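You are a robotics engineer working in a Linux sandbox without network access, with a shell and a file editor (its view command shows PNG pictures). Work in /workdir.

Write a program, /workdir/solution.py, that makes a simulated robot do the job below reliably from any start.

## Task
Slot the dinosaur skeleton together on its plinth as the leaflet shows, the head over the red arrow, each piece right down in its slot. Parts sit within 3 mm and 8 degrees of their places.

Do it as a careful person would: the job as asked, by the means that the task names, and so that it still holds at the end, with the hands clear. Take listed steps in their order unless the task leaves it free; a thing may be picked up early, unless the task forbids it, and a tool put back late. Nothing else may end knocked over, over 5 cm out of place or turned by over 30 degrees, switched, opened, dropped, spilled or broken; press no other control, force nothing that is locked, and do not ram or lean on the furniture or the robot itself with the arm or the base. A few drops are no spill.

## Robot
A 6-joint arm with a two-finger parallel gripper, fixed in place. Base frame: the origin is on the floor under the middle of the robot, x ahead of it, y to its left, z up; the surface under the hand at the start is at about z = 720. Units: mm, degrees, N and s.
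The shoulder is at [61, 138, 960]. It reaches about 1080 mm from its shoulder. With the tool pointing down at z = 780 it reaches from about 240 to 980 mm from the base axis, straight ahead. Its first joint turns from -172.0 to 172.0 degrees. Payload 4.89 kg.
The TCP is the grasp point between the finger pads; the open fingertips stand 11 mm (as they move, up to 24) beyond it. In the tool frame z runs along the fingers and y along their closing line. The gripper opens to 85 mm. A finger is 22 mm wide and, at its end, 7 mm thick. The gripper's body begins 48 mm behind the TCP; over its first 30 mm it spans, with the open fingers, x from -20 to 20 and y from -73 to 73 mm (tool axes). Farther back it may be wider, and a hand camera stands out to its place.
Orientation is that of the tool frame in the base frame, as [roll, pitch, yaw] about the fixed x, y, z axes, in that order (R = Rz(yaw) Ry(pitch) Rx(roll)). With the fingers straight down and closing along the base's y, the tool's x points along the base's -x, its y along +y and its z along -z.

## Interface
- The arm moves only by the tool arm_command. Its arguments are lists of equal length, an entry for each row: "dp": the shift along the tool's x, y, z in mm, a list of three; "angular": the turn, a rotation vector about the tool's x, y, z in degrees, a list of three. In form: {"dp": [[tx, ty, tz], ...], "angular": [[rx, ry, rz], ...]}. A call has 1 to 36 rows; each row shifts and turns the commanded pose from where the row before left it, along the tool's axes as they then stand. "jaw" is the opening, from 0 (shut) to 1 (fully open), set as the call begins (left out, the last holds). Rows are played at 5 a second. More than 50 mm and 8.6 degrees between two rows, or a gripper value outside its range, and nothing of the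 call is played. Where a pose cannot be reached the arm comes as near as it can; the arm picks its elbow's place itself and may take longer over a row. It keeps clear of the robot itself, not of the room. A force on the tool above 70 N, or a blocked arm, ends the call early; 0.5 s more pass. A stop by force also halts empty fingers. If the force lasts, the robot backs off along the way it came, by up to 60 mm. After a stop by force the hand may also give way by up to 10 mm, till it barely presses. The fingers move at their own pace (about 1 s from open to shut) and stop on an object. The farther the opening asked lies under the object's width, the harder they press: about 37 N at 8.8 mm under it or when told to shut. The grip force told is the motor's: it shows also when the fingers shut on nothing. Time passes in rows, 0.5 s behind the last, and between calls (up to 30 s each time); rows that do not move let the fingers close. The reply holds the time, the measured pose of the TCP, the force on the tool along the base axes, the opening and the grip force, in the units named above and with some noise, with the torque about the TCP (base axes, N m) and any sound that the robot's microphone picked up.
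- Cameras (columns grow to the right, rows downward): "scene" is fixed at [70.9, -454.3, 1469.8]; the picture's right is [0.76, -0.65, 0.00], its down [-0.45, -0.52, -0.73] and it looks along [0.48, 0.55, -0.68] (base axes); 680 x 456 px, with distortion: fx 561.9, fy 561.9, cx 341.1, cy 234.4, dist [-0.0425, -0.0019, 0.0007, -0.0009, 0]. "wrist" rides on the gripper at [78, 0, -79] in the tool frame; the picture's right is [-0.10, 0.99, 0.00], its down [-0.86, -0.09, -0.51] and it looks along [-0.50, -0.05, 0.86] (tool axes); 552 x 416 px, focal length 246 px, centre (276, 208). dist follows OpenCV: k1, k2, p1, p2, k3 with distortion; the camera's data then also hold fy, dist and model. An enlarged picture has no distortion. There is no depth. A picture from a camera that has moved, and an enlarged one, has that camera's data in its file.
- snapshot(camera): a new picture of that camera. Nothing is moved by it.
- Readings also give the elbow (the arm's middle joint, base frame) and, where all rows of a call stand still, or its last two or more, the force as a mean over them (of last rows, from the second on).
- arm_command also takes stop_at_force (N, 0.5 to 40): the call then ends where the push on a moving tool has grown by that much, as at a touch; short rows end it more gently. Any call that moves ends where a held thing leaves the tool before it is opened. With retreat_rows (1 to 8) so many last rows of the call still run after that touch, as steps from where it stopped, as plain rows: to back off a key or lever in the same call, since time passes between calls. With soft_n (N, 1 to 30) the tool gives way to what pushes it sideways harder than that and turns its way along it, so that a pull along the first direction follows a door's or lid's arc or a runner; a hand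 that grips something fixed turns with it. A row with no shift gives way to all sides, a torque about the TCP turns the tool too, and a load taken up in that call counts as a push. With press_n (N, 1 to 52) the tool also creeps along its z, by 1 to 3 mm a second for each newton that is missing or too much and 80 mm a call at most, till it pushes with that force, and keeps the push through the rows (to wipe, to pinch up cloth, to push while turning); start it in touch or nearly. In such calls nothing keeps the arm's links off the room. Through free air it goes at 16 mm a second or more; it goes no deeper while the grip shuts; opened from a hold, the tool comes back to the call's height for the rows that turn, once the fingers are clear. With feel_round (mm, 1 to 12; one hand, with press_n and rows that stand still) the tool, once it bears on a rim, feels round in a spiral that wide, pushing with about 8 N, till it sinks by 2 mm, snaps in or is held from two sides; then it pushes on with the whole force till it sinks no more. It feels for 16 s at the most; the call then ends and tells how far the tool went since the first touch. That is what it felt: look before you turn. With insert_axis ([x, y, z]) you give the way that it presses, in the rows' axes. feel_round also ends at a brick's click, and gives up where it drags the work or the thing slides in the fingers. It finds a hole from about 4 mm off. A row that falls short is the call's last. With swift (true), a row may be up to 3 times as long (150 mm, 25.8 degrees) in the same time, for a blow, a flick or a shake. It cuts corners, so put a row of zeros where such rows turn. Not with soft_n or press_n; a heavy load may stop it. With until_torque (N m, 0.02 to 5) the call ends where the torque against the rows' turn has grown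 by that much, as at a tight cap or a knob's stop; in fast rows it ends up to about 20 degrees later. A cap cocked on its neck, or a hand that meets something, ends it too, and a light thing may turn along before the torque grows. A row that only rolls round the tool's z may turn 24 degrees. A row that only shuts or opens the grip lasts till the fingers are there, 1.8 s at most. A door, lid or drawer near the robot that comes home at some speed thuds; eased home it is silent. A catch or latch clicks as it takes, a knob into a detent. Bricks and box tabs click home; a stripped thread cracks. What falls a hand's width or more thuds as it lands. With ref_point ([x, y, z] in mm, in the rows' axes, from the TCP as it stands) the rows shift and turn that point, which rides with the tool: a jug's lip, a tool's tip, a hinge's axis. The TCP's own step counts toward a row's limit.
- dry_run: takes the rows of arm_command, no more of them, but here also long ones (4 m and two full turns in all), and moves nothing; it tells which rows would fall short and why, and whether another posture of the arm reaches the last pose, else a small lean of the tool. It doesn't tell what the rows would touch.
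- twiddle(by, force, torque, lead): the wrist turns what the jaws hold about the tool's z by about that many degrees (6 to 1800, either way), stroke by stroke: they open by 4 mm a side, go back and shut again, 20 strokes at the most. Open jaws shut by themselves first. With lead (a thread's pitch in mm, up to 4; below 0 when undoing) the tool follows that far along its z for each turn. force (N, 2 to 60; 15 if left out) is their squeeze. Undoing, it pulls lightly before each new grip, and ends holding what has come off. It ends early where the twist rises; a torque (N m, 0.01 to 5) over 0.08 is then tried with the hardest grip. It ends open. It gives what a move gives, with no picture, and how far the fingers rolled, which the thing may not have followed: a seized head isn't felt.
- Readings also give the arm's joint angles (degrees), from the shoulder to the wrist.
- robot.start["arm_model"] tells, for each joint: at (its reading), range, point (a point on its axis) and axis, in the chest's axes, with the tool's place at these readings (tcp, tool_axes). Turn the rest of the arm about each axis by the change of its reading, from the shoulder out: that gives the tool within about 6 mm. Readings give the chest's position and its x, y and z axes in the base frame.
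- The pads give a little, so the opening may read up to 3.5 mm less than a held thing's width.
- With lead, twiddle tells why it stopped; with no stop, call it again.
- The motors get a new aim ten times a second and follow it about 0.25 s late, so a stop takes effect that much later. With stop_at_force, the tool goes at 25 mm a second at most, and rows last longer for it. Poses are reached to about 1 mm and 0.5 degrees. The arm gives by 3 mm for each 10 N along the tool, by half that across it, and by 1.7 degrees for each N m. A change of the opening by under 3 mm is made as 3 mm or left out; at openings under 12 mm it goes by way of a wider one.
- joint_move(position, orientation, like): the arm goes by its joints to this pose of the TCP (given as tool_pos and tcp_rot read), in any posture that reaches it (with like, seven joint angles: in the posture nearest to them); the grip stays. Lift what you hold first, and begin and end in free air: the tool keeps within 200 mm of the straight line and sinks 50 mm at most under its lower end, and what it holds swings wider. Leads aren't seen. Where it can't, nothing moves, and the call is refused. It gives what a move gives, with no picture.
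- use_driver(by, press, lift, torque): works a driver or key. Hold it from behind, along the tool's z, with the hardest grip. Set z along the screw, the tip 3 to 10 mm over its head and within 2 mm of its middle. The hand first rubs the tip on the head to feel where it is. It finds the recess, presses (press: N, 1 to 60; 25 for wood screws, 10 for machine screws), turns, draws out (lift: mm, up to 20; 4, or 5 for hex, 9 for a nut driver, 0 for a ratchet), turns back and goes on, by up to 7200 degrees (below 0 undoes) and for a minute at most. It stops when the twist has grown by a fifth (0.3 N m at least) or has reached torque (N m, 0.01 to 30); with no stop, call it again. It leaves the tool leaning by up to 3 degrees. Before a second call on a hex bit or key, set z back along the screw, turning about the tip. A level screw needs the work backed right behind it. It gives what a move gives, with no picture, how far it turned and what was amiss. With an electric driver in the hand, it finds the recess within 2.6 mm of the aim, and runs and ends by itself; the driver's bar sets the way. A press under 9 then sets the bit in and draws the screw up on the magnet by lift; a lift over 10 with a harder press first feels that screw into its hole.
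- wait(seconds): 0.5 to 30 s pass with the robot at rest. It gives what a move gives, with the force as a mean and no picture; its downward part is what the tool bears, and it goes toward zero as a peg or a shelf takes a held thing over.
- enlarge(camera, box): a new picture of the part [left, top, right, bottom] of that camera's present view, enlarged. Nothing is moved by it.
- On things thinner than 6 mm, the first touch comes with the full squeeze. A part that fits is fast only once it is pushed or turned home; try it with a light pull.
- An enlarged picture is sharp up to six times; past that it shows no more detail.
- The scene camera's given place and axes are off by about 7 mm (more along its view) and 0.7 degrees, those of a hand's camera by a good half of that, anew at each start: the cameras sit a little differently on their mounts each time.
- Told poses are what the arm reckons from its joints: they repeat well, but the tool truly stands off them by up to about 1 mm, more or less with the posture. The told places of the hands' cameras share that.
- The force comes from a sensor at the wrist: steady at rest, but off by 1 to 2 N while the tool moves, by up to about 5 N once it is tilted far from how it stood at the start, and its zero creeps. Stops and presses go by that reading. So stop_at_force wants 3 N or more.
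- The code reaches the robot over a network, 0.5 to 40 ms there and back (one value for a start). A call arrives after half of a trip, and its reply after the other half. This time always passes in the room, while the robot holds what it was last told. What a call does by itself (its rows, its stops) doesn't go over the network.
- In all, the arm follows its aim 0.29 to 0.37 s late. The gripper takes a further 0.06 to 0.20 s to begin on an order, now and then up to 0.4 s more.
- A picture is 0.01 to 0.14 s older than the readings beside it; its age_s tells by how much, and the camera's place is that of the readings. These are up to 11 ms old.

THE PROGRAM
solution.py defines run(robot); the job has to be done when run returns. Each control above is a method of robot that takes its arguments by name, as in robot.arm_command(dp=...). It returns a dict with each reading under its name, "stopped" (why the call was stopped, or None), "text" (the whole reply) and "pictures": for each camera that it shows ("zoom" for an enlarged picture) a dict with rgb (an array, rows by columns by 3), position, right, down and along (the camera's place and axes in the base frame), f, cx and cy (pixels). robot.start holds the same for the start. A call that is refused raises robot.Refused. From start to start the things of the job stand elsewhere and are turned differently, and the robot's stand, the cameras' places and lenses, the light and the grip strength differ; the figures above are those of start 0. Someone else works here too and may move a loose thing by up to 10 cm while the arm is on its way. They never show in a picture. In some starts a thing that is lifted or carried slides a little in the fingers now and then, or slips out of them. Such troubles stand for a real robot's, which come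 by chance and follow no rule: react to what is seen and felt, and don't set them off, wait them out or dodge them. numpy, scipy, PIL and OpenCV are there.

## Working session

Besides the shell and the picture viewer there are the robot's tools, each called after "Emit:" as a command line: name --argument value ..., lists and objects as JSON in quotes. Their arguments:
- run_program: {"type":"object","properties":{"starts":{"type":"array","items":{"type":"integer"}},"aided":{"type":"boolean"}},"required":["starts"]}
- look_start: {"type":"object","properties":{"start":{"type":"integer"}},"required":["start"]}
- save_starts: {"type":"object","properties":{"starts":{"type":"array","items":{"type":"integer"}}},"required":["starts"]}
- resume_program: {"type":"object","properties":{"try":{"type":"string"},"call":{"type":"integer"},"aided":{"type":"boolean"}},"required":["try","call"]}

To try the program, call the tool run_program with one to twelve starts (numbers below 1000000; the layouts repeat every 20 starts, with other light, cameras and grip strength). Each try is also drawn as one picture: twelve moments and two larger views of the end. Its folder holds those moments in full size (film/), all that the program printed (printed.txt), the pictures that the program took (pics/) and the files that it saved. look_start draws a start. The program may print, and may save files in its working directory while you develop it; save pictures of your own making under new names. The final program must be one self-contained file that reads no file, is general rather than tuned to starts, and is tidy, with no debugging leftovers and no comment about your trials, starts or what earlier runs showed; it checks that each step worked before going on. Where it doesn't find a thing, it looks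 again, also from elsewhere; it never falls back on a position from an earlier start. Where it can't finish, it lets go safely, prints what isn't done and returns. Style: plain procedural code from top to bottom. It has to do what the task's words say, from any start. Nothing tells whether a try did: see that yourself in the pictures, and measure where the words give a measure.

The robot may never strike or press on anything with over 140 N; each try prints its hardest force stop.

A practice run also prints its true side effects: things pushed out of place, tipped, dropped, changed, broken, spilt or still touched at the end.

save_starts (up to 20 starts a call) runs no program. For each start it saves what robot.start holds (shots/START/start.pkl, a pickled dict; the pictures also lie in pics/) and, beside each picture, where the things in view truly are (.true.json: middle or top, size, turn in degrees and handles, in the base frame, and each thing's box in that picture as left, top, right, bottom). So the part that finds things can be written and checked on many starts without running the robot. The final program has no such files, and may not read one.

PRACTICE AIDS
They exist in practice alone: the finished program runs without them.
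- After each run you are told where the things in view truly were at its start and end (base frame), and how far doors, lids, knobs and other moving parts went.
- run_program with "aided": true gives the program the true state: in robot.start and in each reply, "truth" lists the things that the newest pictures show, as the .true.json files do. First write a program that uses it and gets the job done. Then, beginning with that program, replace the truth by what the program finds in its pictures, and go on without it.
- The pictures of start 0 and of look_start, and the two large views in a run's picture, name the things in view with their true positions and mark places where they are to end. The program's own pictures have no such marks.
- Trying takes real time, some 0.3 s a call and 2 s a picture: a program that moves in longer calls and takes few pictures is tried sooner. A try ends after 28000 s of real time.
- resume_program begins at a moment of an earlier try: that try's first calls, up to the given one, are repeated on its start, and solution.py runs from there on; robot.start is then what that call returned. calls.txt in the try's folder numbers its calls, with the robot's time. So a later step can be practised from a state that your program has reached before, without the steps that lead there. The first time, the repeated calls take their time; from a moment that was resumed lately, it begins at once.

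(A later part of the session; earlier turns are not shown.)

Emit:
run_program --starts '[5,8,13,16]' --aided true

```text
start 5: the program ran to its end; ended at 45 s after 33 calls; force stops 0; side effects: none; picture: runs/009_start5/film.png
truly, at the start (base frame, mm): hind leg piece middle [564.0, 99.0, 782.0], turned 87.0 degrees; foreleg piece middle [541.0, -311.0, 782.0], turned 87.0 degrees; backbone middle [713.0, -65.0, 758.0], turned 98.0 degrees; small rib middle [570.0, 200.0, 762.0], turned 87.0 degrees; medium rib middle [538.0, -379.0, 768.0], turned 87.0 degrees; large rib middle [568.0, 166.0, 773.0], turned 87.0 degrees; large rib middle [511.0, -450.0, 772.0], turned 93.0 degrees; medium rib middle [574.0, 267.0, 768.0], turned 87.0 degrees; small rib middle [543.0, -278.0, 762.0], turned 87.0 degrees; tail bone middle [566.0, 133.0, 748.0], turned 87.0 degrees; tail bone middle [572.0, 234.0, 748.0], turned 87.0 degrees; tail bone middle [536.0, -413.0, 748.0], turned 87.0 degrees; neck frill middle [676.0, -394.0, 763.0], turned 87.0 degrees; horn piece middle [538.0, -345.0, 755.0], turned 87.0 degrees; dinosaur plinth middle [603.0, -92.0, 734.0], turned -93.0 degrees; black work board middle [598.0, -92.0, 728.0], turned -93.0 degrees
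truly, at the end (base frame, mm): hind leg piece middle [564.0, 99.0, 782.0], turned 87.0 degrees; foreleg piece middle [541.0, -311.0, 782.0], turned 87.0 degrees; backbone middle [713.0, -65.0, 758.0], turned 98.0 degrees; small rib middle [570.0, 200.0, 762.0], turned 87.0 degrees; medium rib middle [538.0, -379.0, 768.0], turned 87.0 degrees; large rib middle [568.0, 166.0, 773.0], turned 87.0 degrees; large rib middle [511.0, -450.0, 772.0], turned 93.0 degrees; medium rib middle [574.0, 267.0, 768.0], turned 87.0 degrees; small rib middle [543.0, -278.0, 762.0], turned 87.0 degrees; tail bone middle [566.0, 133.0, 748.0], turned 87.0 degrees; tail bone middle [572.0, 234.0, 748.0], turned 87.0 degrees; tail bone middle [536.0, -413.0, 748.0], turned 87.0 degrees; neck frill middle [676.0, -394.0, 763.0], turned 87.0 degrees; horn piece middle [538.0, -345.0, 755.0], turned 87.0 degrees; dinosaur plinth middle [603.0, -92.0, 734.0], turned -93.0 degrees; black work board middle [598.0, -92.0, 728.0], turned -93.0 degrees
2 True True [601.55 -89.06 736.3    0.54   0.37 -93.63] [603.67 -92.45 734.82   0.    -0.12 -93.1 ] 1.0283 [ 0.72 -3.44 -5.66 -0.15  0.35 -0.08] [ 0.07  7.76 -6.02  0.48  0.03 -0.67]
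cpu 7

start 8: the program ran to its end; ended at 44 s after 33 calls; force stops 0; side effects: none; picture: runs/009_start8/film.png
truly, at the start (base frame, mm): hind leg piece middle [656.0, 242.0, 776.0], turned 86.0 degrees; foreleg piece middle [622.0, -231.0, 776.0], turned 86.0 degrees; backbone middle [808.0, 21.0, 755.0], turned 86.0 degrees; small rib middle [658.0, 275.0, 756.0], turned 86.0 degrees; medium rib middle [617.0, -298.0, 762.0], turned 86.0 degrees; large rib middle [651.0, 175.0, 768.0], turned 86.0 degrees; large rib middle [613.0, -364.0, 768.0], turned 86.0 degrees; medium rib middle [663.0, 342.0, 762.0], turned 86.0 degrees; small rib middle [625.0, -197.0, 756.0], turned 86.0 degrees; tail bone middle [653.0, 209.0, 742.0], turned -93.0 degrees; tail bone middle [660.0, 309.0, 742.0], turned 86.0 degrees; tail bone middle [615.0, -331.0, 742.0], turned 86.0 degrees; neck frill middle [754.0, -315.0, 757.0], turned 86.0 degrees; horn piece middle [618.0, -264.0, 749.0], turned 86.0 degrees; dinosaur plinth middle [687.0, -15.0, 729.0], turned -94.0 degrees; black work board middle [682.0, -14.0, 723.0], turned -94.0 degrees
truly, at the end (base frame, mm): hind leg piece middle [656.0, 242.0, 776.0], turned 86.0 degrees; foreleg piece middle [622.0, -231.0, 776.0], turned 86.0 degrees; backbone middle [808.0, 21.0, 755.0], turned 86.0 degrees; small rib middle [658.0, 275.0, 756.0], turned 86.0 degrees; medium rib middle [617.0, -298.0, 762.0], turned 86.0 degrees; large rib middle [651.0, 175.0, 768.0], turned 86.0 degrees; large rib middle [613.0, -364.0, 768.0], turned 86.0 degrees; medium rib middle [663.0, 342.0, 762.0], turned 86.0 degrees; small rib middle [625.0, -197.0, 756.0], turned 86.0 degrees; tail bone middle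 [653.0, 209.0, 742.0], turned -93.0 degrees; tail bone middle [660.0, 309.0, 742.0], turned 86.0 degrees; tail bone middle [615.0, -331.0, 742.0], turned 86.0 degrees; neck frill middle [754.0, -315.0, 757.0], turned 86.0 degrees; horn piece middle [618.0, -264.0, 749.0], turned 86.0 degrees; dinosaur plinth middle [687.0, -15.0, 729.0], turned -94.0 degrees; black work board middle [682.0, -14.0, 723.0], turned -94.0 degrees
2 True True [691.87  -1.21 736.3    0.37  -0.12 -93.85] [687.63 -14.47 729.05   0.09  -0.08 -94.16] 1.021 [ 0.72  0.22  9.34  0.09  0.05 -0.3 ] [ 3.77 -2.57  7.37  0.03  0.36  0.09]
cpu 7

start 13: the program ran to its end; ended at 46 s after 33 calls; force stops 0; side effects: none; picture: runs/009_start13/film.png
truly, at the start (base frame, mm): hind leg piece middle [567.0, 379.0, 791.0], turned 96.0 degrees; foreleg piece middle [619.0, -90.0, 791.0], turned 96.0 degrees; backbone middle [755.0, 190.0, 770.0], turned 96.0 degrees; small rib middle [563.0, 412.0, 772.0], turned 96.0 degrees; medium rib middle [626.0, -157.0, 777.0], turned 96.0 degrees; large rib middle [574.0, 313.0, 783.0], turned 96.0 degrees; large rib middle [612.0, -243.0, 780.0], turned 85.0 degrees; medium rib middle [556.0, 479.0, 777.0], turned 96.0 degrees; small rib middle [615.0, -57.0, 772.0], turned 96.0 degrees; tail bone middle [571.0, 346.0, 757.0], turned 96.0 degrees; tail bone middle [560.0, 446.0, 757.0], turned 96.0 degrees; tail bone middle [630.0, -190.0, 757.0], turned 96.0 degrees; neck frill middle [763.0, -150.0, 773.0], turned -84.0 degrees; horn piece middle [621.0, -124.0, 764.0], turned 96.0 degrees
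truly, at the end (base frame, mm): hind leg piece middle [567.0, 379.0, 791.0], turned 96.0 degrees; foreleg piece middle [619.0, -90.0, 791.0], turned 96.0 degrees; backbone middle [755.0, 190.0, 770.0], turned 96.0 degrees; small rib middle [563.0, 412.0, 772.0], turned 96.0 degrees; medium rib middle [626.0, -157.0, 777.0], turned 96.0 degrees; large rib middle [574.0, 313.0, 783.0], turned 96.0 degrees; large rib middle [612.0, -243.0, 780.0], turned 85.0 degrees; medium rib middle [556.0, 479.0, 777.0], turned 96.0 degrees; small rib middle [615.0, -57.0, 772.0], turned 96.0 degrees; tail bone middle [571.0, 346.0, 757.0], turned 96.0 degrees; tail bone middle [560.0, 446.0, 757.0], turned 96.0 degrees; tail bone middle [630.0, -190.0, 757.0], turned 96.0 degrees; neck frill middle [763.0, -150.0, 773.0], turned -84.0 degrees; horn piece middle [621.0, -124.0, 764.0], turned 96.0 degrees; dinosaur plinth middle [643.0, 133.0, 744.0], turned -84.0 degrees; black work board middle [638.0, 133.0, 738.0], turned -84.0 degrees
2 True True [656.05 140.76 736.3    0.     0.26 -83.53] [643.35 133.93 744.71   0.07  -0.09 -83.74] 1.0161 [ 1.54  1.43 -3.42  0.22 -0.09 -0.29] [13.25  3.3  -0.96  0.31  0.02  0.24]
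cpu 7

start 16: the program ran to its end; ended at 45 s after 33 calls; force stops 0; side effects: none; picture: runs/009_start16/film.png
truly, at the start (base frame, mm): hind leg piece middle [812.0, 43.0, 782.0], turned -47.0 degrees; foreleg piece middle [720.0, 140.0, 782.0], turned 133.0 degrees; backbone middle [661.0, 446.0, 761.0], turned 133.0 degrees; small rib middle [373.0, 508.0, 763.0], turned 133.0 degrees; medium rib middle [766.0, 91.0, 769.0], turned 133.0 degrees; large rib middle [442.0, 435.0, 774.0], turned 133.0 degrees; large rib middle [396.0, 484.0, 774.0], turned -47.0 degrees; medium rib middle [327.0, 557.0, 769.0], turned 133.0 degrees; small rib middle [697.0, 164.0, 763.0], turned 133.0 degrees; tail bone middle [419.0, 460.0, 748.0], turned 133.0 degrees; tail bone middle [350.0, 532.0, 748.0], turned 133.0 degrees; tail bone middle [789.0, 67.0, 748.0], turned 133.0 degrees; neck frill middle [871.0, 179.0, 764.0], turned 133.0 degrees; horn piece middle [742.0, 114.0, 755.0], turned 133.0 degrees
truly, at the end (base frame, mm): hind leg piece middle [812.0, 43.0, 782.0], turned -47.0 degrees; foreleg piece middle [720.0, 140.0, 782.0], turned 133.0 degrees; backbone middle [661.0, 446.0, 761.0], turned 133.0 degrees; small rib middle [373.0, 508.0, 763.0], turned 133.0 degrees; medium rib middle [766.0, 91.0, 769.0], turned 133.0 degrees; large rib middle [442.0, 435.0, 774.0], turned 133.0 degrees; large rib middle [396.0, 484.0, 774.0], turned -47.0 degrees; medium rib middle [327.0, 557.0, 769.0], turned 133.0 degrees; small rib middle [697.0, 164.0, 763.0], turned 133.0 degrees; tail bone middle [419.0, 460.0, 748.0], turned 133.0 degrees; tail bone middle [350.0, 532.0, 748.0], turned 133.0 degrees; tail bone middle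 [789.0, 67.0, 748.0], turned 133.0 degrees; neck frill middle [871.0, 179.0, 764.0], turned 133.0 degrees; horn piece middle [742.0, 114.0, 755.0], turned 133.0 degrees; dinosaur plinth middle [605.0, 333.0, 735.0], turned -47.0 degrees; black work board middle [602.0, 330.0, 729.0], turned -47.0 degrees
2 True True [598.09 343.2  736.3   -0.09   0.04 -46.23] [604.96 331.91 735.2    0.01  -0.08 -46.93] 1.0188 [  1.77   3.98 -12.68   0.23   0.12   0.37] [-2.61 -2.23 -1.53  0.13  0.49  0.51]
cpu 7
```

```bash
cd /workdir && ls && ls src dev runs && cat src/00_head.py && cut -c1-200 src/10_models.py | head -80
```

```text
dev
mont.py
pics
runs
shots
solution.py
src
start0
tmp
dev:
base0.py
bb.npy
bb0.py
bb1.npy
cal0.npy
halves.pkl
lib.py
mkmodels.py
outl.pkl
outl.py
outl2.py
plinth0.py
rec.py
survey0.py
t1.py
t2.py
t3.py
t4.py
vis0.py

runs:
002_start0
003_start0
004_start0
005_start0
006_start0
007_start0
008_start0
008_start6
009_start13
009_start16
009_start5
009_start8

src:
00_head.py
10_models.py
20_geom.py
30_vision.py
40_robot.py
50_calib.py
60_find.py
90_run.py
"""Slots the dinosaur skeleton together on its plinth.

Every part of the kit is a flat plate of known outline, so each is found and measured by fitting its
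edges in the pictures. The plinth gives the kit's size and calibrates both cameras. Poses are 4 x 4
matrices in the base frame; units are mm, degrees and N.
"""
import cv2
import numpy as np
from scipy.spatial.transform import Rotation

# Outlines of the kit's plates in mm at nominal size. The cross pieces are symmetric: their right
# halves are given, with y up from the foot.
HALF_OUTLINES = {
    "foreleg": """
        12.5,73 21.2,53.9 19.3,30.6 16.4,17.5 16.3,1.4 17.8,0 34.1,0 35.6,1.4 35.7,17 31.7,30.7
        38.5,53.8 35.7,78.8 21.3,103.9 11.7,105.9 5.2,105.7 3.2,102.6 3.2,92.4""",
    "hind leg": """
        15.5,73.1 29.8,54 27.9,31 25,17.4 25,1.9 26.2,0 42.9,0 44.4,1.5 44.3,17.7 40.4,30.8
        47.2,54 44.4,79 26.5,104 12.7,105.9 5.2,105.9 3.2,102.9 3.2,92.6""",
    "large rib": """
        3.2,60.6 3.2,50.1 5.1,47.1 10.4,47.2 11.5,48.4 12.1,54.7 14.2,55.1 20.8,50.4 27.7,42.5
        31.8,34.9 35.2,24.6 36.9,12.5 35.9,1.3 37.1,0 43.4,0 44.7,1.4 45.4,13.9 43.7,27.8
        39.2,41.8 32.1,53.9 23.8,62.5 12.1,69.7 11.4,72.1 8.5,73 7.6,85.7 3.7,89.5""",
    "medium rib": """
        3.2,49.9 3.2,39.5 5.1,36.5 10,36.5 11.4,37.5 11.7,42.9 14,43.7 18.8,39.9 24.2,32.7
        27.9,24.2 29.4,16.9 29.7,9.6 28.6,1.3 30.2,0 36.5,0 37.8,1.6 38.7,12.3 37.1,24.6 33.7,35.4
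        27.5,46 20.7,52.8 12.1,58.4 11.4,61 8.8,62.5 7.4,74.6 4.4,78.7""",
    "small rib": """
        3.2,38.4 3.2,27.9 5.1,25 10.3,25 11.4,26 11.8,29.7 14.1,30.5 16.7,27.8 20,22.2 21.8,15.5
        21.9,8.1 20.4,1.4 21.7,0 28.3,0 29.8,1.3 30.9,11 29.9,21.3 26.2,31.6 20.9,39.2 12,46.5
        11.5,49.3 8.7,51 7.9,63.5 4,67.4""",
    "tail bone": """
        3.2,12.5 3.2,2.9 5.2,0 11.4,0 12.6,1.3 12.6,12.5 19.6,18.8 19.2,20.9 8.5,25.6 6.7,36.6
        2.8,39.5""",
    "frill": """
        3.2,14.5 3.2,2.9 5.2,0 18.5,0 19.9,2.7 25.7,6.3 31.3,11.4 35.8,17.9 38.2,24.6 42.7,26.4
        44.8,29.9 43.6,34.7 37.9,37.9 36.7,41.8 39.6,46.2 38.6,51 34.2,53.4 29.3,52.1 25.2,56.4
        24.7,62.3 21.1,65.2 16.8,64.8 13.8,62 6.5,63.7 5,67.2 1.5,69.4""",
    "horns": """
        3.2,12.3 3.2,2.8 5.1,0 13.2,0 15.2,17 23.8,32.3 25.7,52.2 24.7,53.2 21.3,53.3 14.7,35.6
        5.5,27.5""",
}
# The backbone has x toward the head and its origin midway between the ends of its two leg slots.
BACKBONE_OUTLINE = """
    -207.2,-27.8 -206.2,-28.8 -182.6,-28.8 -142.3,-20.6 -106.4,-14.3 -82.2,-13.5 -80.2,-10.4
    -80.2,0.1 -73.9,0.1 -73.9,-9.8 -72.7,-12.4 -39.2,-4.8 -0.1,1 39.1,-4.8 72.7,-12.4 73.9,-10.4
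    73.9,0 80.1,0 80.3,-10.6 82.1,-13.3 102,-13.4 125.8,-25 148.5,-28.8 182.8,-28.9 188.5,-22.1
    176.3,-17.6 176.5,-15.4 187.3,-15.6 195.7,-20.3 197.8,-19.5 195.2,-6 182.8,5.7 179.4,25.7
    177.8,26 170.3,10.7 163.5,9.8 149,16.5 141.4,17.7 140,15.6 139.9,6.6 133.5,6.7 133.5,15.3
    131.2,19.1 125.1,20.1 115,19.7 113,16.9 112.9,8 106.6,8 106.6,16.7 104.8,19.2 100,19.3 78,21.9
    57.1,26.9 56.3,25.4 56.2,16.8 49.9,16.7 49.7,25.1 47.2,29.5 36.9,32.1 35.1,29.8 34.9,20.9
    28.7,20.9 28.6,29.6 26.2,33 15.5,34.2 14,31.9 13.9,23 7.7,23 7.5,32.1 5.7,34.8 -0.1,35.2
    -5.5,34.9 -7.2,32.3 -7,23.3 -13.3,23.3 -13.5,32 -15.3,34.4 -26.3,33.6 -28.4,30.4 -28.6,21.8
    -34.9,21.7 -35.2,30.5 -36.5,33 -47.5,30.7 -49.6,26.7 -49.8,18.1 -56.2,17.9 -56,26.3 -57.3,28.4
    -75.9,24.6 -98.1,18.4 -100.7,14 -100.9,5.6 -107.2,5.5 -107.2,13.6 -109.5,15.5 -123.5,11.4
    -126,6.3 -126,-1.9 -132.4,-1.8 -132.3,6.6 -133.5,8.4 -148.5,3.8 -150.9,-1.5 -150.9,-9.9
    -157.5,-9.9 -157.5,-1.1 -158.5,0.3 -182.7,-7.7 -207.1,-23.1"""
```

```bash
cd /workdir && cat src/20_geom.py src/30_vision.py
```

```text
THICKNESS = 5.97
PLINTH_SIZE = (260.0, 120.3, 19.4)
PLINTH_SLOTS = ((77.0, 6.4, 71.9), (-77.0, 6.4, 89.2))  # place along the plinth, width, length
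ARROW = ((95.7, -19.1), (124.4, 0.0), (95.7, 19.1))
PLINTH_TOP_GUESS = 746.0
RACK_HEIGHT = 17.0
SKELETON_HEIGHT = 160.0
COLOURS = {  # hue from, hue to, saturation from, saturation to
    "foreleg": (130, 195, 0.25, 1), "hind leg": (62, 128, 0.3, 1), "backbone": (22, 55, 0.2, 0.8),
    "large rib": (-20, 20, 0.5, 1), "medium rib": (10, 35, 0.6, 1), "small rib": (31, 60, 0.6, 1),
    "tail bone": (250, 340, 0.25, 1), "frill": (195, 245, 0.25, 1), "horns": (10, 80, 0.04, 0.5),
}
# The grid over the board on which loose pieces are looked for, in the work frame.
GRID_CORNER, GRID_CELL, GRID_SIZE = (-210, -480, 0), 3.0, (150, 321, 40)

X, Y, Z = np.eye(3)


# ---------------------------------------------------------------- poses

def pose(axes=np.eye(3), origin=(0, 0, 0)):
    matrix = np.eye(4)
    matrix[:3, :3], matrix[:3, 3] = axes, origin
    return matrix


def shift(*vector):
    return pose(origin=vector)


def turn(vector):
    return pose(Rotation.from_rotvec(vector, degrees=True).as_matrix())


def inverse(matrix):
    return pose(matrix[:3, :3].T, -matrix[:3, :3].T @ matrix[:3, 3])


def apply(matrix, points):
    return np.asarray(points) @ matrix[:3, :3].T + matrix[:3, 3]


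def turn_of(matrix):
    return Rotation.from_matrix(matrix[:3, :3]).as_rotvec(degrees=True)


def nudged(matrix, change, pivot=np.zeros(3)):
    """The pose shifted by change[:3] and turned by change[3:] about a pivot, in its own axes."""
    return matrix @ shift(*(pivot + change[:3])) @ turn(change[3:]) @ shift(*-pivot)


def unit(vectors):
    return vectors / np.maximum(np.linalg.norm(vectors, axis=-1, keepdims=True), 1e-9)


def heading(vector):
    return np.degrees(np.arctan2(vector[1], vector[0]))


def wrapped(angle):
    return (angle + 180) % 360 - 180


def pointing_down(position, yaw):
    """A tool pose with the fingers down; the hand camera then looks toward the heading yaw."""
    return shift(*position) @ turn(yaw * Z) @ pose(np.diag([-1.0, 1.0, -1.0]))


# ---------------------------------------------------------------- shapes

def parse_outline(text):
    return np.array([pair.split(",") for pair in text.split()], float)


def rectangle(middle_x, length, width):
    return np.array([(-1, -1), (1, -1), (1, 1), (-1, 1)]) * (length / 2, width / 2) + (middle_x, 0)


def inside(shape, points):
    """Which of the points (x, y) lie within a plate's outline."""
    a, b = shape["sides"]
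    x, y = points[:, :1], points[:, 1:2]
    spans = (a[:, 1] > y) != (b[:, 1] > y)
    cut = a[:, 0] + (y - a[:, 1]) * (b[:, 0] - a[:, 0]) / (b[:, 1] - a[:, 1] + 1e-12)
    return (spans & (x < cut)).sum(1) % 2 == 1


def make_shape(loops, thickness, marks=(), spacing=1.5):
    """A plate between z = -thickness / 2 and +thickness / 2, with sample points on its edges.

    The first loop runs anticlockwise and holes clockwise; marks are printed on the +z face. An edge
    sample is a point, its tangent and the normals of the two faces that meet there.
    """
    half, edges = thickness / 2, []
    for number, loop in enumerate([*loops, *marks]):
        corners = np.c_[loop, np.zeros(len(loop))]
        sides = np.roll(corners, -1, 0) - corners
        normals = np.cross(unit(sides), Z)
        for corner, side, normal, before in zip(corners, sides, normals, np.roll(normals, 1, 0)):
            count = round(np.linalg.norm(side) / spacing)
            for point in corner + np.outer((np.arange(count) + 0.5) / max(count, 1), side):
                if number >= len(loops):
                    edges.append((point + half * Z, unit(side), Z, Z))
                else:
                    edges += [(point + half * face, unit(side), face, normal) for face in (Z, -Z)]
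            if number < len(loops) and np.cross(before, normal)[2] > 0:
                edges += [(corner + z * half * Z, Z, before, normal) for z in (-0.4, 0.4)]
    shape = {"half": half, "edges": np.array(edges), "outline": loops[0],
             "sides": (np.vstack(loops), np.vstack([np.roll(loop, -1, 0) for loop in loops])),
             "low": loops[0].min(0), "high": loops[0].max(0)}
    points = np.random.default_rng(0).uniform(shape["low"], shape["high"], (1500, 2))
    deep = np.all([inside(shape, points + 1.5 * way[:2]) for way in (X, -X, Y, -Y)], 0)
    shape["face"] = np.c_[points, np.zeros(len(points))][deep][:150]
    return shape


def make_kit():
    kit = {"backbone": make_shape([parse_outline(BACKBONE_OUTLINE)], THICKNESS, spacing=2.0)}
    for kind, text in HALF_OUTLINES.items():
        right = parse_outline(text)
        kit[kind] = make_shape([np.vstack([right, right[::-1] * (-1, 1)])], THICKNESS)
    slots = [rectangle(*slot)[::-1] for slot in PLINTH_SLOTS]
    kit["plinth"] = make_shape([rectangle(0, *PLINTH_SIZE[:2]), *slots], PLINTH_SIZE[2],
                               [np.array(ARROW)], spacing=3.0)
    return kit


KIT = make_kit()


def hidden_by(shape, placing, points, eye):
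    """Which points a plate hides from the eye; placing maps the plate's axes to the base frame."""
    back = np.linalg.inv(placing)
    start = apply(back, points)
    ray = apply(back, eye) - start + 1e-9
    bounds = np.array([[*shape["low"] - 1, -shape["half"]], [*shape["high"] + 1, shape["half"]]])
    cuts = (bounds[:, None] - start) / ray
    near, far = np.maximum(cuts.min(0).max(1), 0), np.minimum(cuts.max(0).min(1), 1)
    hidden = near < far
    if hidden.any():
        first = (start + ray * near[:, None])[hidden, :2]
        run = (ray * (far - near)[:, None])[hidden, None, :2]
        a, b = shape["sides"]
        side, gap = b - a, a - first[:, None]
        cross = run[..., 0] * side[:, 1] - run[..., 1] * side[:, 0] + 1e-12
        on_run = (gap[..., 0] * side[:, 1] - gap[..., 1] * side[:, 0]) / cross
        on_side = (gap[..., 0] * run[..., 1] - gap[..., 1] * run[..., 0]) / cross
        crossed = (abs(on_run - 0.5) < 0.5) & (abs(on_side - 0.5) < 0.5)
        hidden[hidden] = crossed.any(1) | inside(shape, first)
    return hidden


def fingertip_reach(opening):
    """How far the fingertips stand beyond the TCP: they swing on links as the jaws open."""
    return np.sqrt(57.2 ** 2 - (opening / 2 - 5.5) ** 2) - 33.0


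def hand_plates(tool, opening, margin):
    """The gripper as a few plates, each with its placing."""
    side = opening / 2 - 0.3 * margin
    tip = fingertip_reach(opening) + margin
    pad, finger = side + 7 + 1.3 * margin, side + 13.5 + 1.3 * margin
    parts = [([(side, tip), (side, tip - 39), (pad, tip - 39), (pad, tip)], 22),
             ([(pad, tip - 6), (pad, tip - 45), (finger, tip - 45), (finger, tip - 8)], 16),
             ([(side, tip - 38), (3, -95), (21, -95), (finger + 1, tip - 38)], 39),
             ([(finger, tip - 38), (30, -90), (side + 62, -70), (side + 31, tip - 46)], 27),
             ([(0, -48), (0, -300), (45, -300), (45, -80), (22, -48)], 42),
             ([(0, -90), (0, -300), (45, -300), (45, -90)], 90)]
    return [({"half": width / 2 + margin, "low": np.min(loop, 0), "high": np.max(loop, 0),
              "sides": (np.array(loop), np.roll(loop, -1, 0))},
             tool @ pose(np.c_[way * Y, Z, way * X]))
            for loop, width in parts for way in (1, -1)]


# ---------------------------------------------------------------- pictures

def told_pose(picture):
    u, _, v = np.linalg.svd(np.array([picture[axis] for axis in ("right", "down", "along")]).T)
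    return pose(u @ v, picture["position"])


def make_view(picture, mount, tool, opening):
    """A picture with what is needed to measure in it; mount corrects its camera's told pose."""
    rgb = np.asarray(picture["rgb"], np.float32)
    tone = cv2.GaussianBlur(60 * np.log(rgb + 45), (0, 0), 0.8)
    noise = np.median(np.linalg.norm(tone[:, 2:] - tone[:, :-2], axis=2)) / 2
    return {"rgb": rgb, "tone": tone, "noise": max(noise, 0.15), "told": told_pose(picture),
            "mount": mount, "f": picture["f"], "tool": tool,
            "centre": np.array([picture["cx"], picture["cy"]]) - 0.5,
            "hand": hand_plates(tool, opening, 1.5)}


def camera_pose(view):
    return view["told"] @ view["mount"]["pose"]


def project(view, points):
    """Pixels and depths of points in the base frame."""
    seen = apply(inverse(camera_pose(view)), points)
    depth = np.maximum(seen[..., 2], 1.0)
    return seen[..., :2] / depth[..., None] * view["f"] + view["centre"], depth


def in_picture(view, pixels, margin=3):
    rows, columns = view["rgb"].shape[:2]
    return ((pixels >= margin) & (pixels < (columns - 1 - margin, rows - 1 - margin))).all(-1)


def read_pixels(image, pixels):
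    pixels = pixels.astype(np.float32)
    return cv2.remap(image, pixels[..., 0], pixels[..., 1], cv2.INTER_LINEAR,
                     borderMode=cv2.BORDER_REPLICATE)


def look_up(image, pixels, *layer):
    """The values at the nearest pixels; the border's stand for all that lie outside."""
    columns = np.clip(pixels[..., 0] + 0.5, 0, image.shape[1] - 1).astype(int)
    rows = np.clip(pixels[..., 1] + 0.5, 0, image.shape[0] - 1).astype(int)
    return image[(rows, columns, *layer)]


def direction_bin(x, y):
    return np.round(np.arctan2(y, x) * 12 / np.pi).astype(int) % 12


def edge_distances(view):
    """For twelve directions of an edge's normal, each pixel's distance to such an edge."""
    if "distances" not in view:
        dx, dy = (cv2.Sobel(view["tone"], cv2.CV_32F, *way) / 8 for way in ((1, 0), (0, 1)))
        xx, yy, xy = (dx * dx).sum(2), (dy * dy).sum(2), (dx * dy).sum(2)
        angle = np.arctan2(2 * xy, xx - yy) / 2
        strength = 20 * np.sqrt(np.hypot(xx - yy, 2 * xy)) / view["noise"]
        gx, gy = strength * np.cos(angle), strength * np.sin(angle)
        edges = cv2.Canny(gx.astype(np.int16), gy.astype(np.int16), 55, 90, L2gradient=True) > 0
        bins = direction_bin(gx, gy)
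        layers = [~(edges & ((bins - k + 1) % 12 <= 2)) for k in range(12)]
        distances = np.dstack([cv2.distanceTransform(layer.astype(np.uint8), cv2.DIST_L2, 3)
                               for layer in layers])
        distances[[0, -1]] = distances[:, [0, -1]] = 200
        view["distances"] = np.minimum(distances, 200).astype(np.float16)
    return view["distances"]


# ---------------------------------------------------------------- fitting plates to pictures

def placing_of(job, body, view):
    """Maps a body's nominal outline to the base frame. A held body's pose is in the tool frame."""
    place = view["tool"] @ body["pose"] if body.get("held") else body["pose"]
    return place @ np.diag([job["scale"]] * 3 + [1])


def unhidden(job, body, view, points):
    """Which points of a body lie in the picture, clear of the hand and of all known bodies."""
    eye = camera_pose(view)[:3, 3]
    clear = in_picture(view, project(view, points)[0])
    if not body.get("held"):
        clear &= points[:, 2] > body.get("hidden below", -np.inf)
    bodies = [body] + [other for other in job["bodies"] if other is not body]
    plates = [(KIT[other["kind"]], placing_of(job, other, view)) for other in bodies]
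    for shape, placing in plates + view["hand"]:
        clear[clear] = ~hidden_by(shape, placing, points[clear], eye)
    return clear


def visible_edges(job, body, view):
    """A body's edge samples that show in a view: points, pixels, normals, depths, silhouette."""
    placing = placing_of(job, body, view)
    points, tangents, first, second = KIT[body["kind"]]["edges"].transpose(1, 0, 2)
    to_eye = unit(apply(np.linalg.inv(placing), camera_pose(view)[:3, 3]) - points)
    facing = np.c_[(to_eye * first).sum(1), (to_eye * second).sum(1)]
    silhouette = facing[:, 0] * facing[:, 1] < 0
    pixels, depth = project(view, apply(placing, points))
    along = project(view, apply(placing, points + tangents))[0] - pixels
    per_mm = view["f"] / depth
    narrowest = facing.min(1) * 2 * KIT[body["kind"]]["half"] * per_mm
    keep = silhouette | ((narrowest > 3) & (tangents[:, 2] == 0))
    keep &= np.linalg.norm(along, axis=1) > 0.3 * per_mm
    if body["kind"] == "plinth":
        keep &= first[:, 2] > 0
    keep[keep] = unhidden(job, body, view, apply(placing, points + 0.05 * (first + second))[keep])
    normals = unit(along[:, ::-1] * (1, -1))
    return points[keep], pixels[keep], normals[keep], depth[keep], silhouette[keep]


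def match_edges(job, body, view, reach):
    """Pairs each visible edge sample with the likeliest edge within reach pixels of it."""
    points, pixels, normals, _, silhouette = visible_edges(job, body, view)
    offsets, found = np.zeros(len(points)), np.zeros(len(points), bool)
    if len(points):
        steps = np.arange(-reach - 1, reach + 1.01, 0.5)
        line = pixels[:, None] + normals[:, None] * steps[:, None]
        along = (normals[:, ::-1] * (1, -1))[:, None]
        profile = sum(read_pixels(view["tone"], line + k * along) for k in (-1.5, 0, 1.5)) / 3
        slope = np.linalg.norm(profile[:, 2:] - profile[:, :-2], axis=2)
        left, middle, right = slope[:, :-2], slope[:, 1:-1], slope[:, 2:]
        peaks = (middle > left) & (middle >= right) & (middle > 2.2 * view["noise"])
        merit = peaks * np.sqrt(middle) * np.exp(-(steps[2:-2] / reach) ** 2)
        best = np.arange(len(points)), merit.argmax(1)
        bend = np.minimum((left - 2 * middle + right)[best], -1e-6)
        offsets, found = steps[2:-2][best[1]] + 0.25 * (left - right)[best] / bend, peaks[best]
    return {"body": body, "view": view, "points": points[found], "normals": normals[found],
            "pixels": (pixels + normals * offsets[:, None])[found],
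            "offsets": np.where(found, offsets, np.inf), "silhouette": silhouette}


def free(node, spread, pivot=np.zeros(3)):
    """Frees a body's or a mount's pose for a fit, with the expected error in its own axes."""
    return {"node": node, "start": node["pose"].copy(), "spread": np.array(spread, float),
            "pivot": np.array(pivot, float)}


def solve(job, matches, freedoms, softness=1.0, fit_scale=False):
    """Robust least squares on matched edges; changes the freed poses and, if asked, the scale."""
    size = 6 * len(freedoms) + 1
    prior = np.r_[np.concatenate([f["spread"] for f in freedoms]), 0.05 if fit_scale else 1e-7]
    for _ in range(4):
        normal = np.diag(prior ** -2)
        pull = np.zeros(size)
        for k, freedom in enumerate(freedoms):
            moved, pivot = inverse(freedom["start"]) @ freedom["node"]["pose"], freedom["pivot"]
            pull[6 * k:6 * k + 6] = -np.r_[apply(moved, pivot) - pivot, turn_of(moved)]
        pull = normal @ pull
        for match in matches:
            body, view, normals = match["body"], match["view"], match["normals"]
            to_camera = inverse(camera_pose(view)) @ placing_of(job, body, view)
            seen = apply(to_camera, match["points"])
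            ray, per_mm = seen[:, :2] / seen[:, 2:], view["f"] / seen[:, 2]
            error = ((match["pixels"] - ray * view["f"] - view["centre"]) * normals).sum(1)
            in_camera = np.c_[normals, -(normals * ray).sum(1)] * per_mm[:, None]
            in_body = in_camera @ to_camera[:3, :3] / job["scale"]
            rows = np.zeros((len(error), size))
            rows[:, -1] = (in_body * match["points"]).sum(1)
            for k, freedom in enumerate(freedoms):
                if freedom["node"] is body:
                    arm = match["points"] * job["scale"] - freedom["pivot"]
                    rows[:, 6 * k:6 * k + 6] = np.c_[in_body, np.radians(np.cross(arm, in_body))]
                elif freedom["node"] is view["mount"]:
                    twist = np.radians(np.cross(seen, in_camera))
                    rows[:, 6 * k:6 * k + 6] = -np.c_[in_camera, twist]
            noise = np.hypot(0.4, 0.1 * per_mm) * softness
            weight = 1 / (noise ** 2 + error ** 2) / 4
            normal += rows.T @ (rows * weight[:, None])
            pull += rows.T @ (weight * error)
        change = np.linalg.solve(normal, pull)
        job["scale"] += change[-1]
        for k, freedom in enumerate(freedoms):
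            node = freedom["node"]
            node["pose"] = nudged(node["pose"], change[6 * k:6 * k + 6], freedom["pivot"])
    return np.linalg.inv(normal)


def refine(job, bodies, views, freedoms, reaches=(4, 3, 2, 2), fit_scale=False):
    for reach in reaches:
        matches = [match_edges(job, body, view, reach) for body in bodies for view in views]
        covariance = solve(job, matches, freedoms, reach / 2, fit_scale)
    return covariance


def support(job, body, views):
    """The share of a body's visible edge samples that lie on edges in the pictures."""
    hits = total = 0
    for view in views:
        depth = project(view, placing_of(job, body, view)[:3, 3])[1]
        match = match_edges(job, body, view, 2)
        weight = np.where(match["silhouette"], 1.0, 0.4)
        hits += weight[abs(match["offsets"]) < np.hypot(0.8, 0.2 * view["f"] / depth)].sum()
        total += weight.sum()
    return hits / (total + 5)


def align(job, body, views, span, pivot=np.zeros(3), count=3000):
    """Moves a body, by up to span in its own axes, to where its edges best meet the pictures'."""
    random, span = np.random.default_rng(0), np.array(span, float)
    samples = []
    for view in views:
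        points, _, normals, depth, _ = visible_edges(job, body, view)
        if len(points) > 10:
            some = random.permutation(len(points))[:160]
            samples.append((view, points[some] * job["scale"] - pivot,
                            direction_bin(*normals[some].T), view["f"] / depth.mean()))
    if not samples:
        return
    best = np.zeros((1, 6))
    for share in (1, 0.3, 0.12, 0.05):
        changes = best[random.integers(len(best), size=count)]
        changes = np.vstack([best, changes + share * span * random.uniform(-1, 1, (count, 6))])
        turns = Rotation.from_rotvec(changes[:, 3:], degrees=True).as_matrix()
        cost = 0
        for view, points, bins, per_mm in samples:
            moved = points @ turns.transpose(0, 2, 1) + (changes[:, :3] + pivot)[:, None]
            pixels = project(view, apply(placing_of(job, body, view), moved / job["scale"]))[0]
            cap = 1.5 + 0.3 * share * span[:3].max() * per_mm
            gaps = look_up(edge_distances(view), pixels, bins).astype(np.float32)
            cost = cost + np.minimum(gaps / cap, 1).sum(1)
        best = changes[np.argsort(cost)[:round(30 * share) + 2]]
    body["pose"] = nudged(body["pose"], best[0], pivot)
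```

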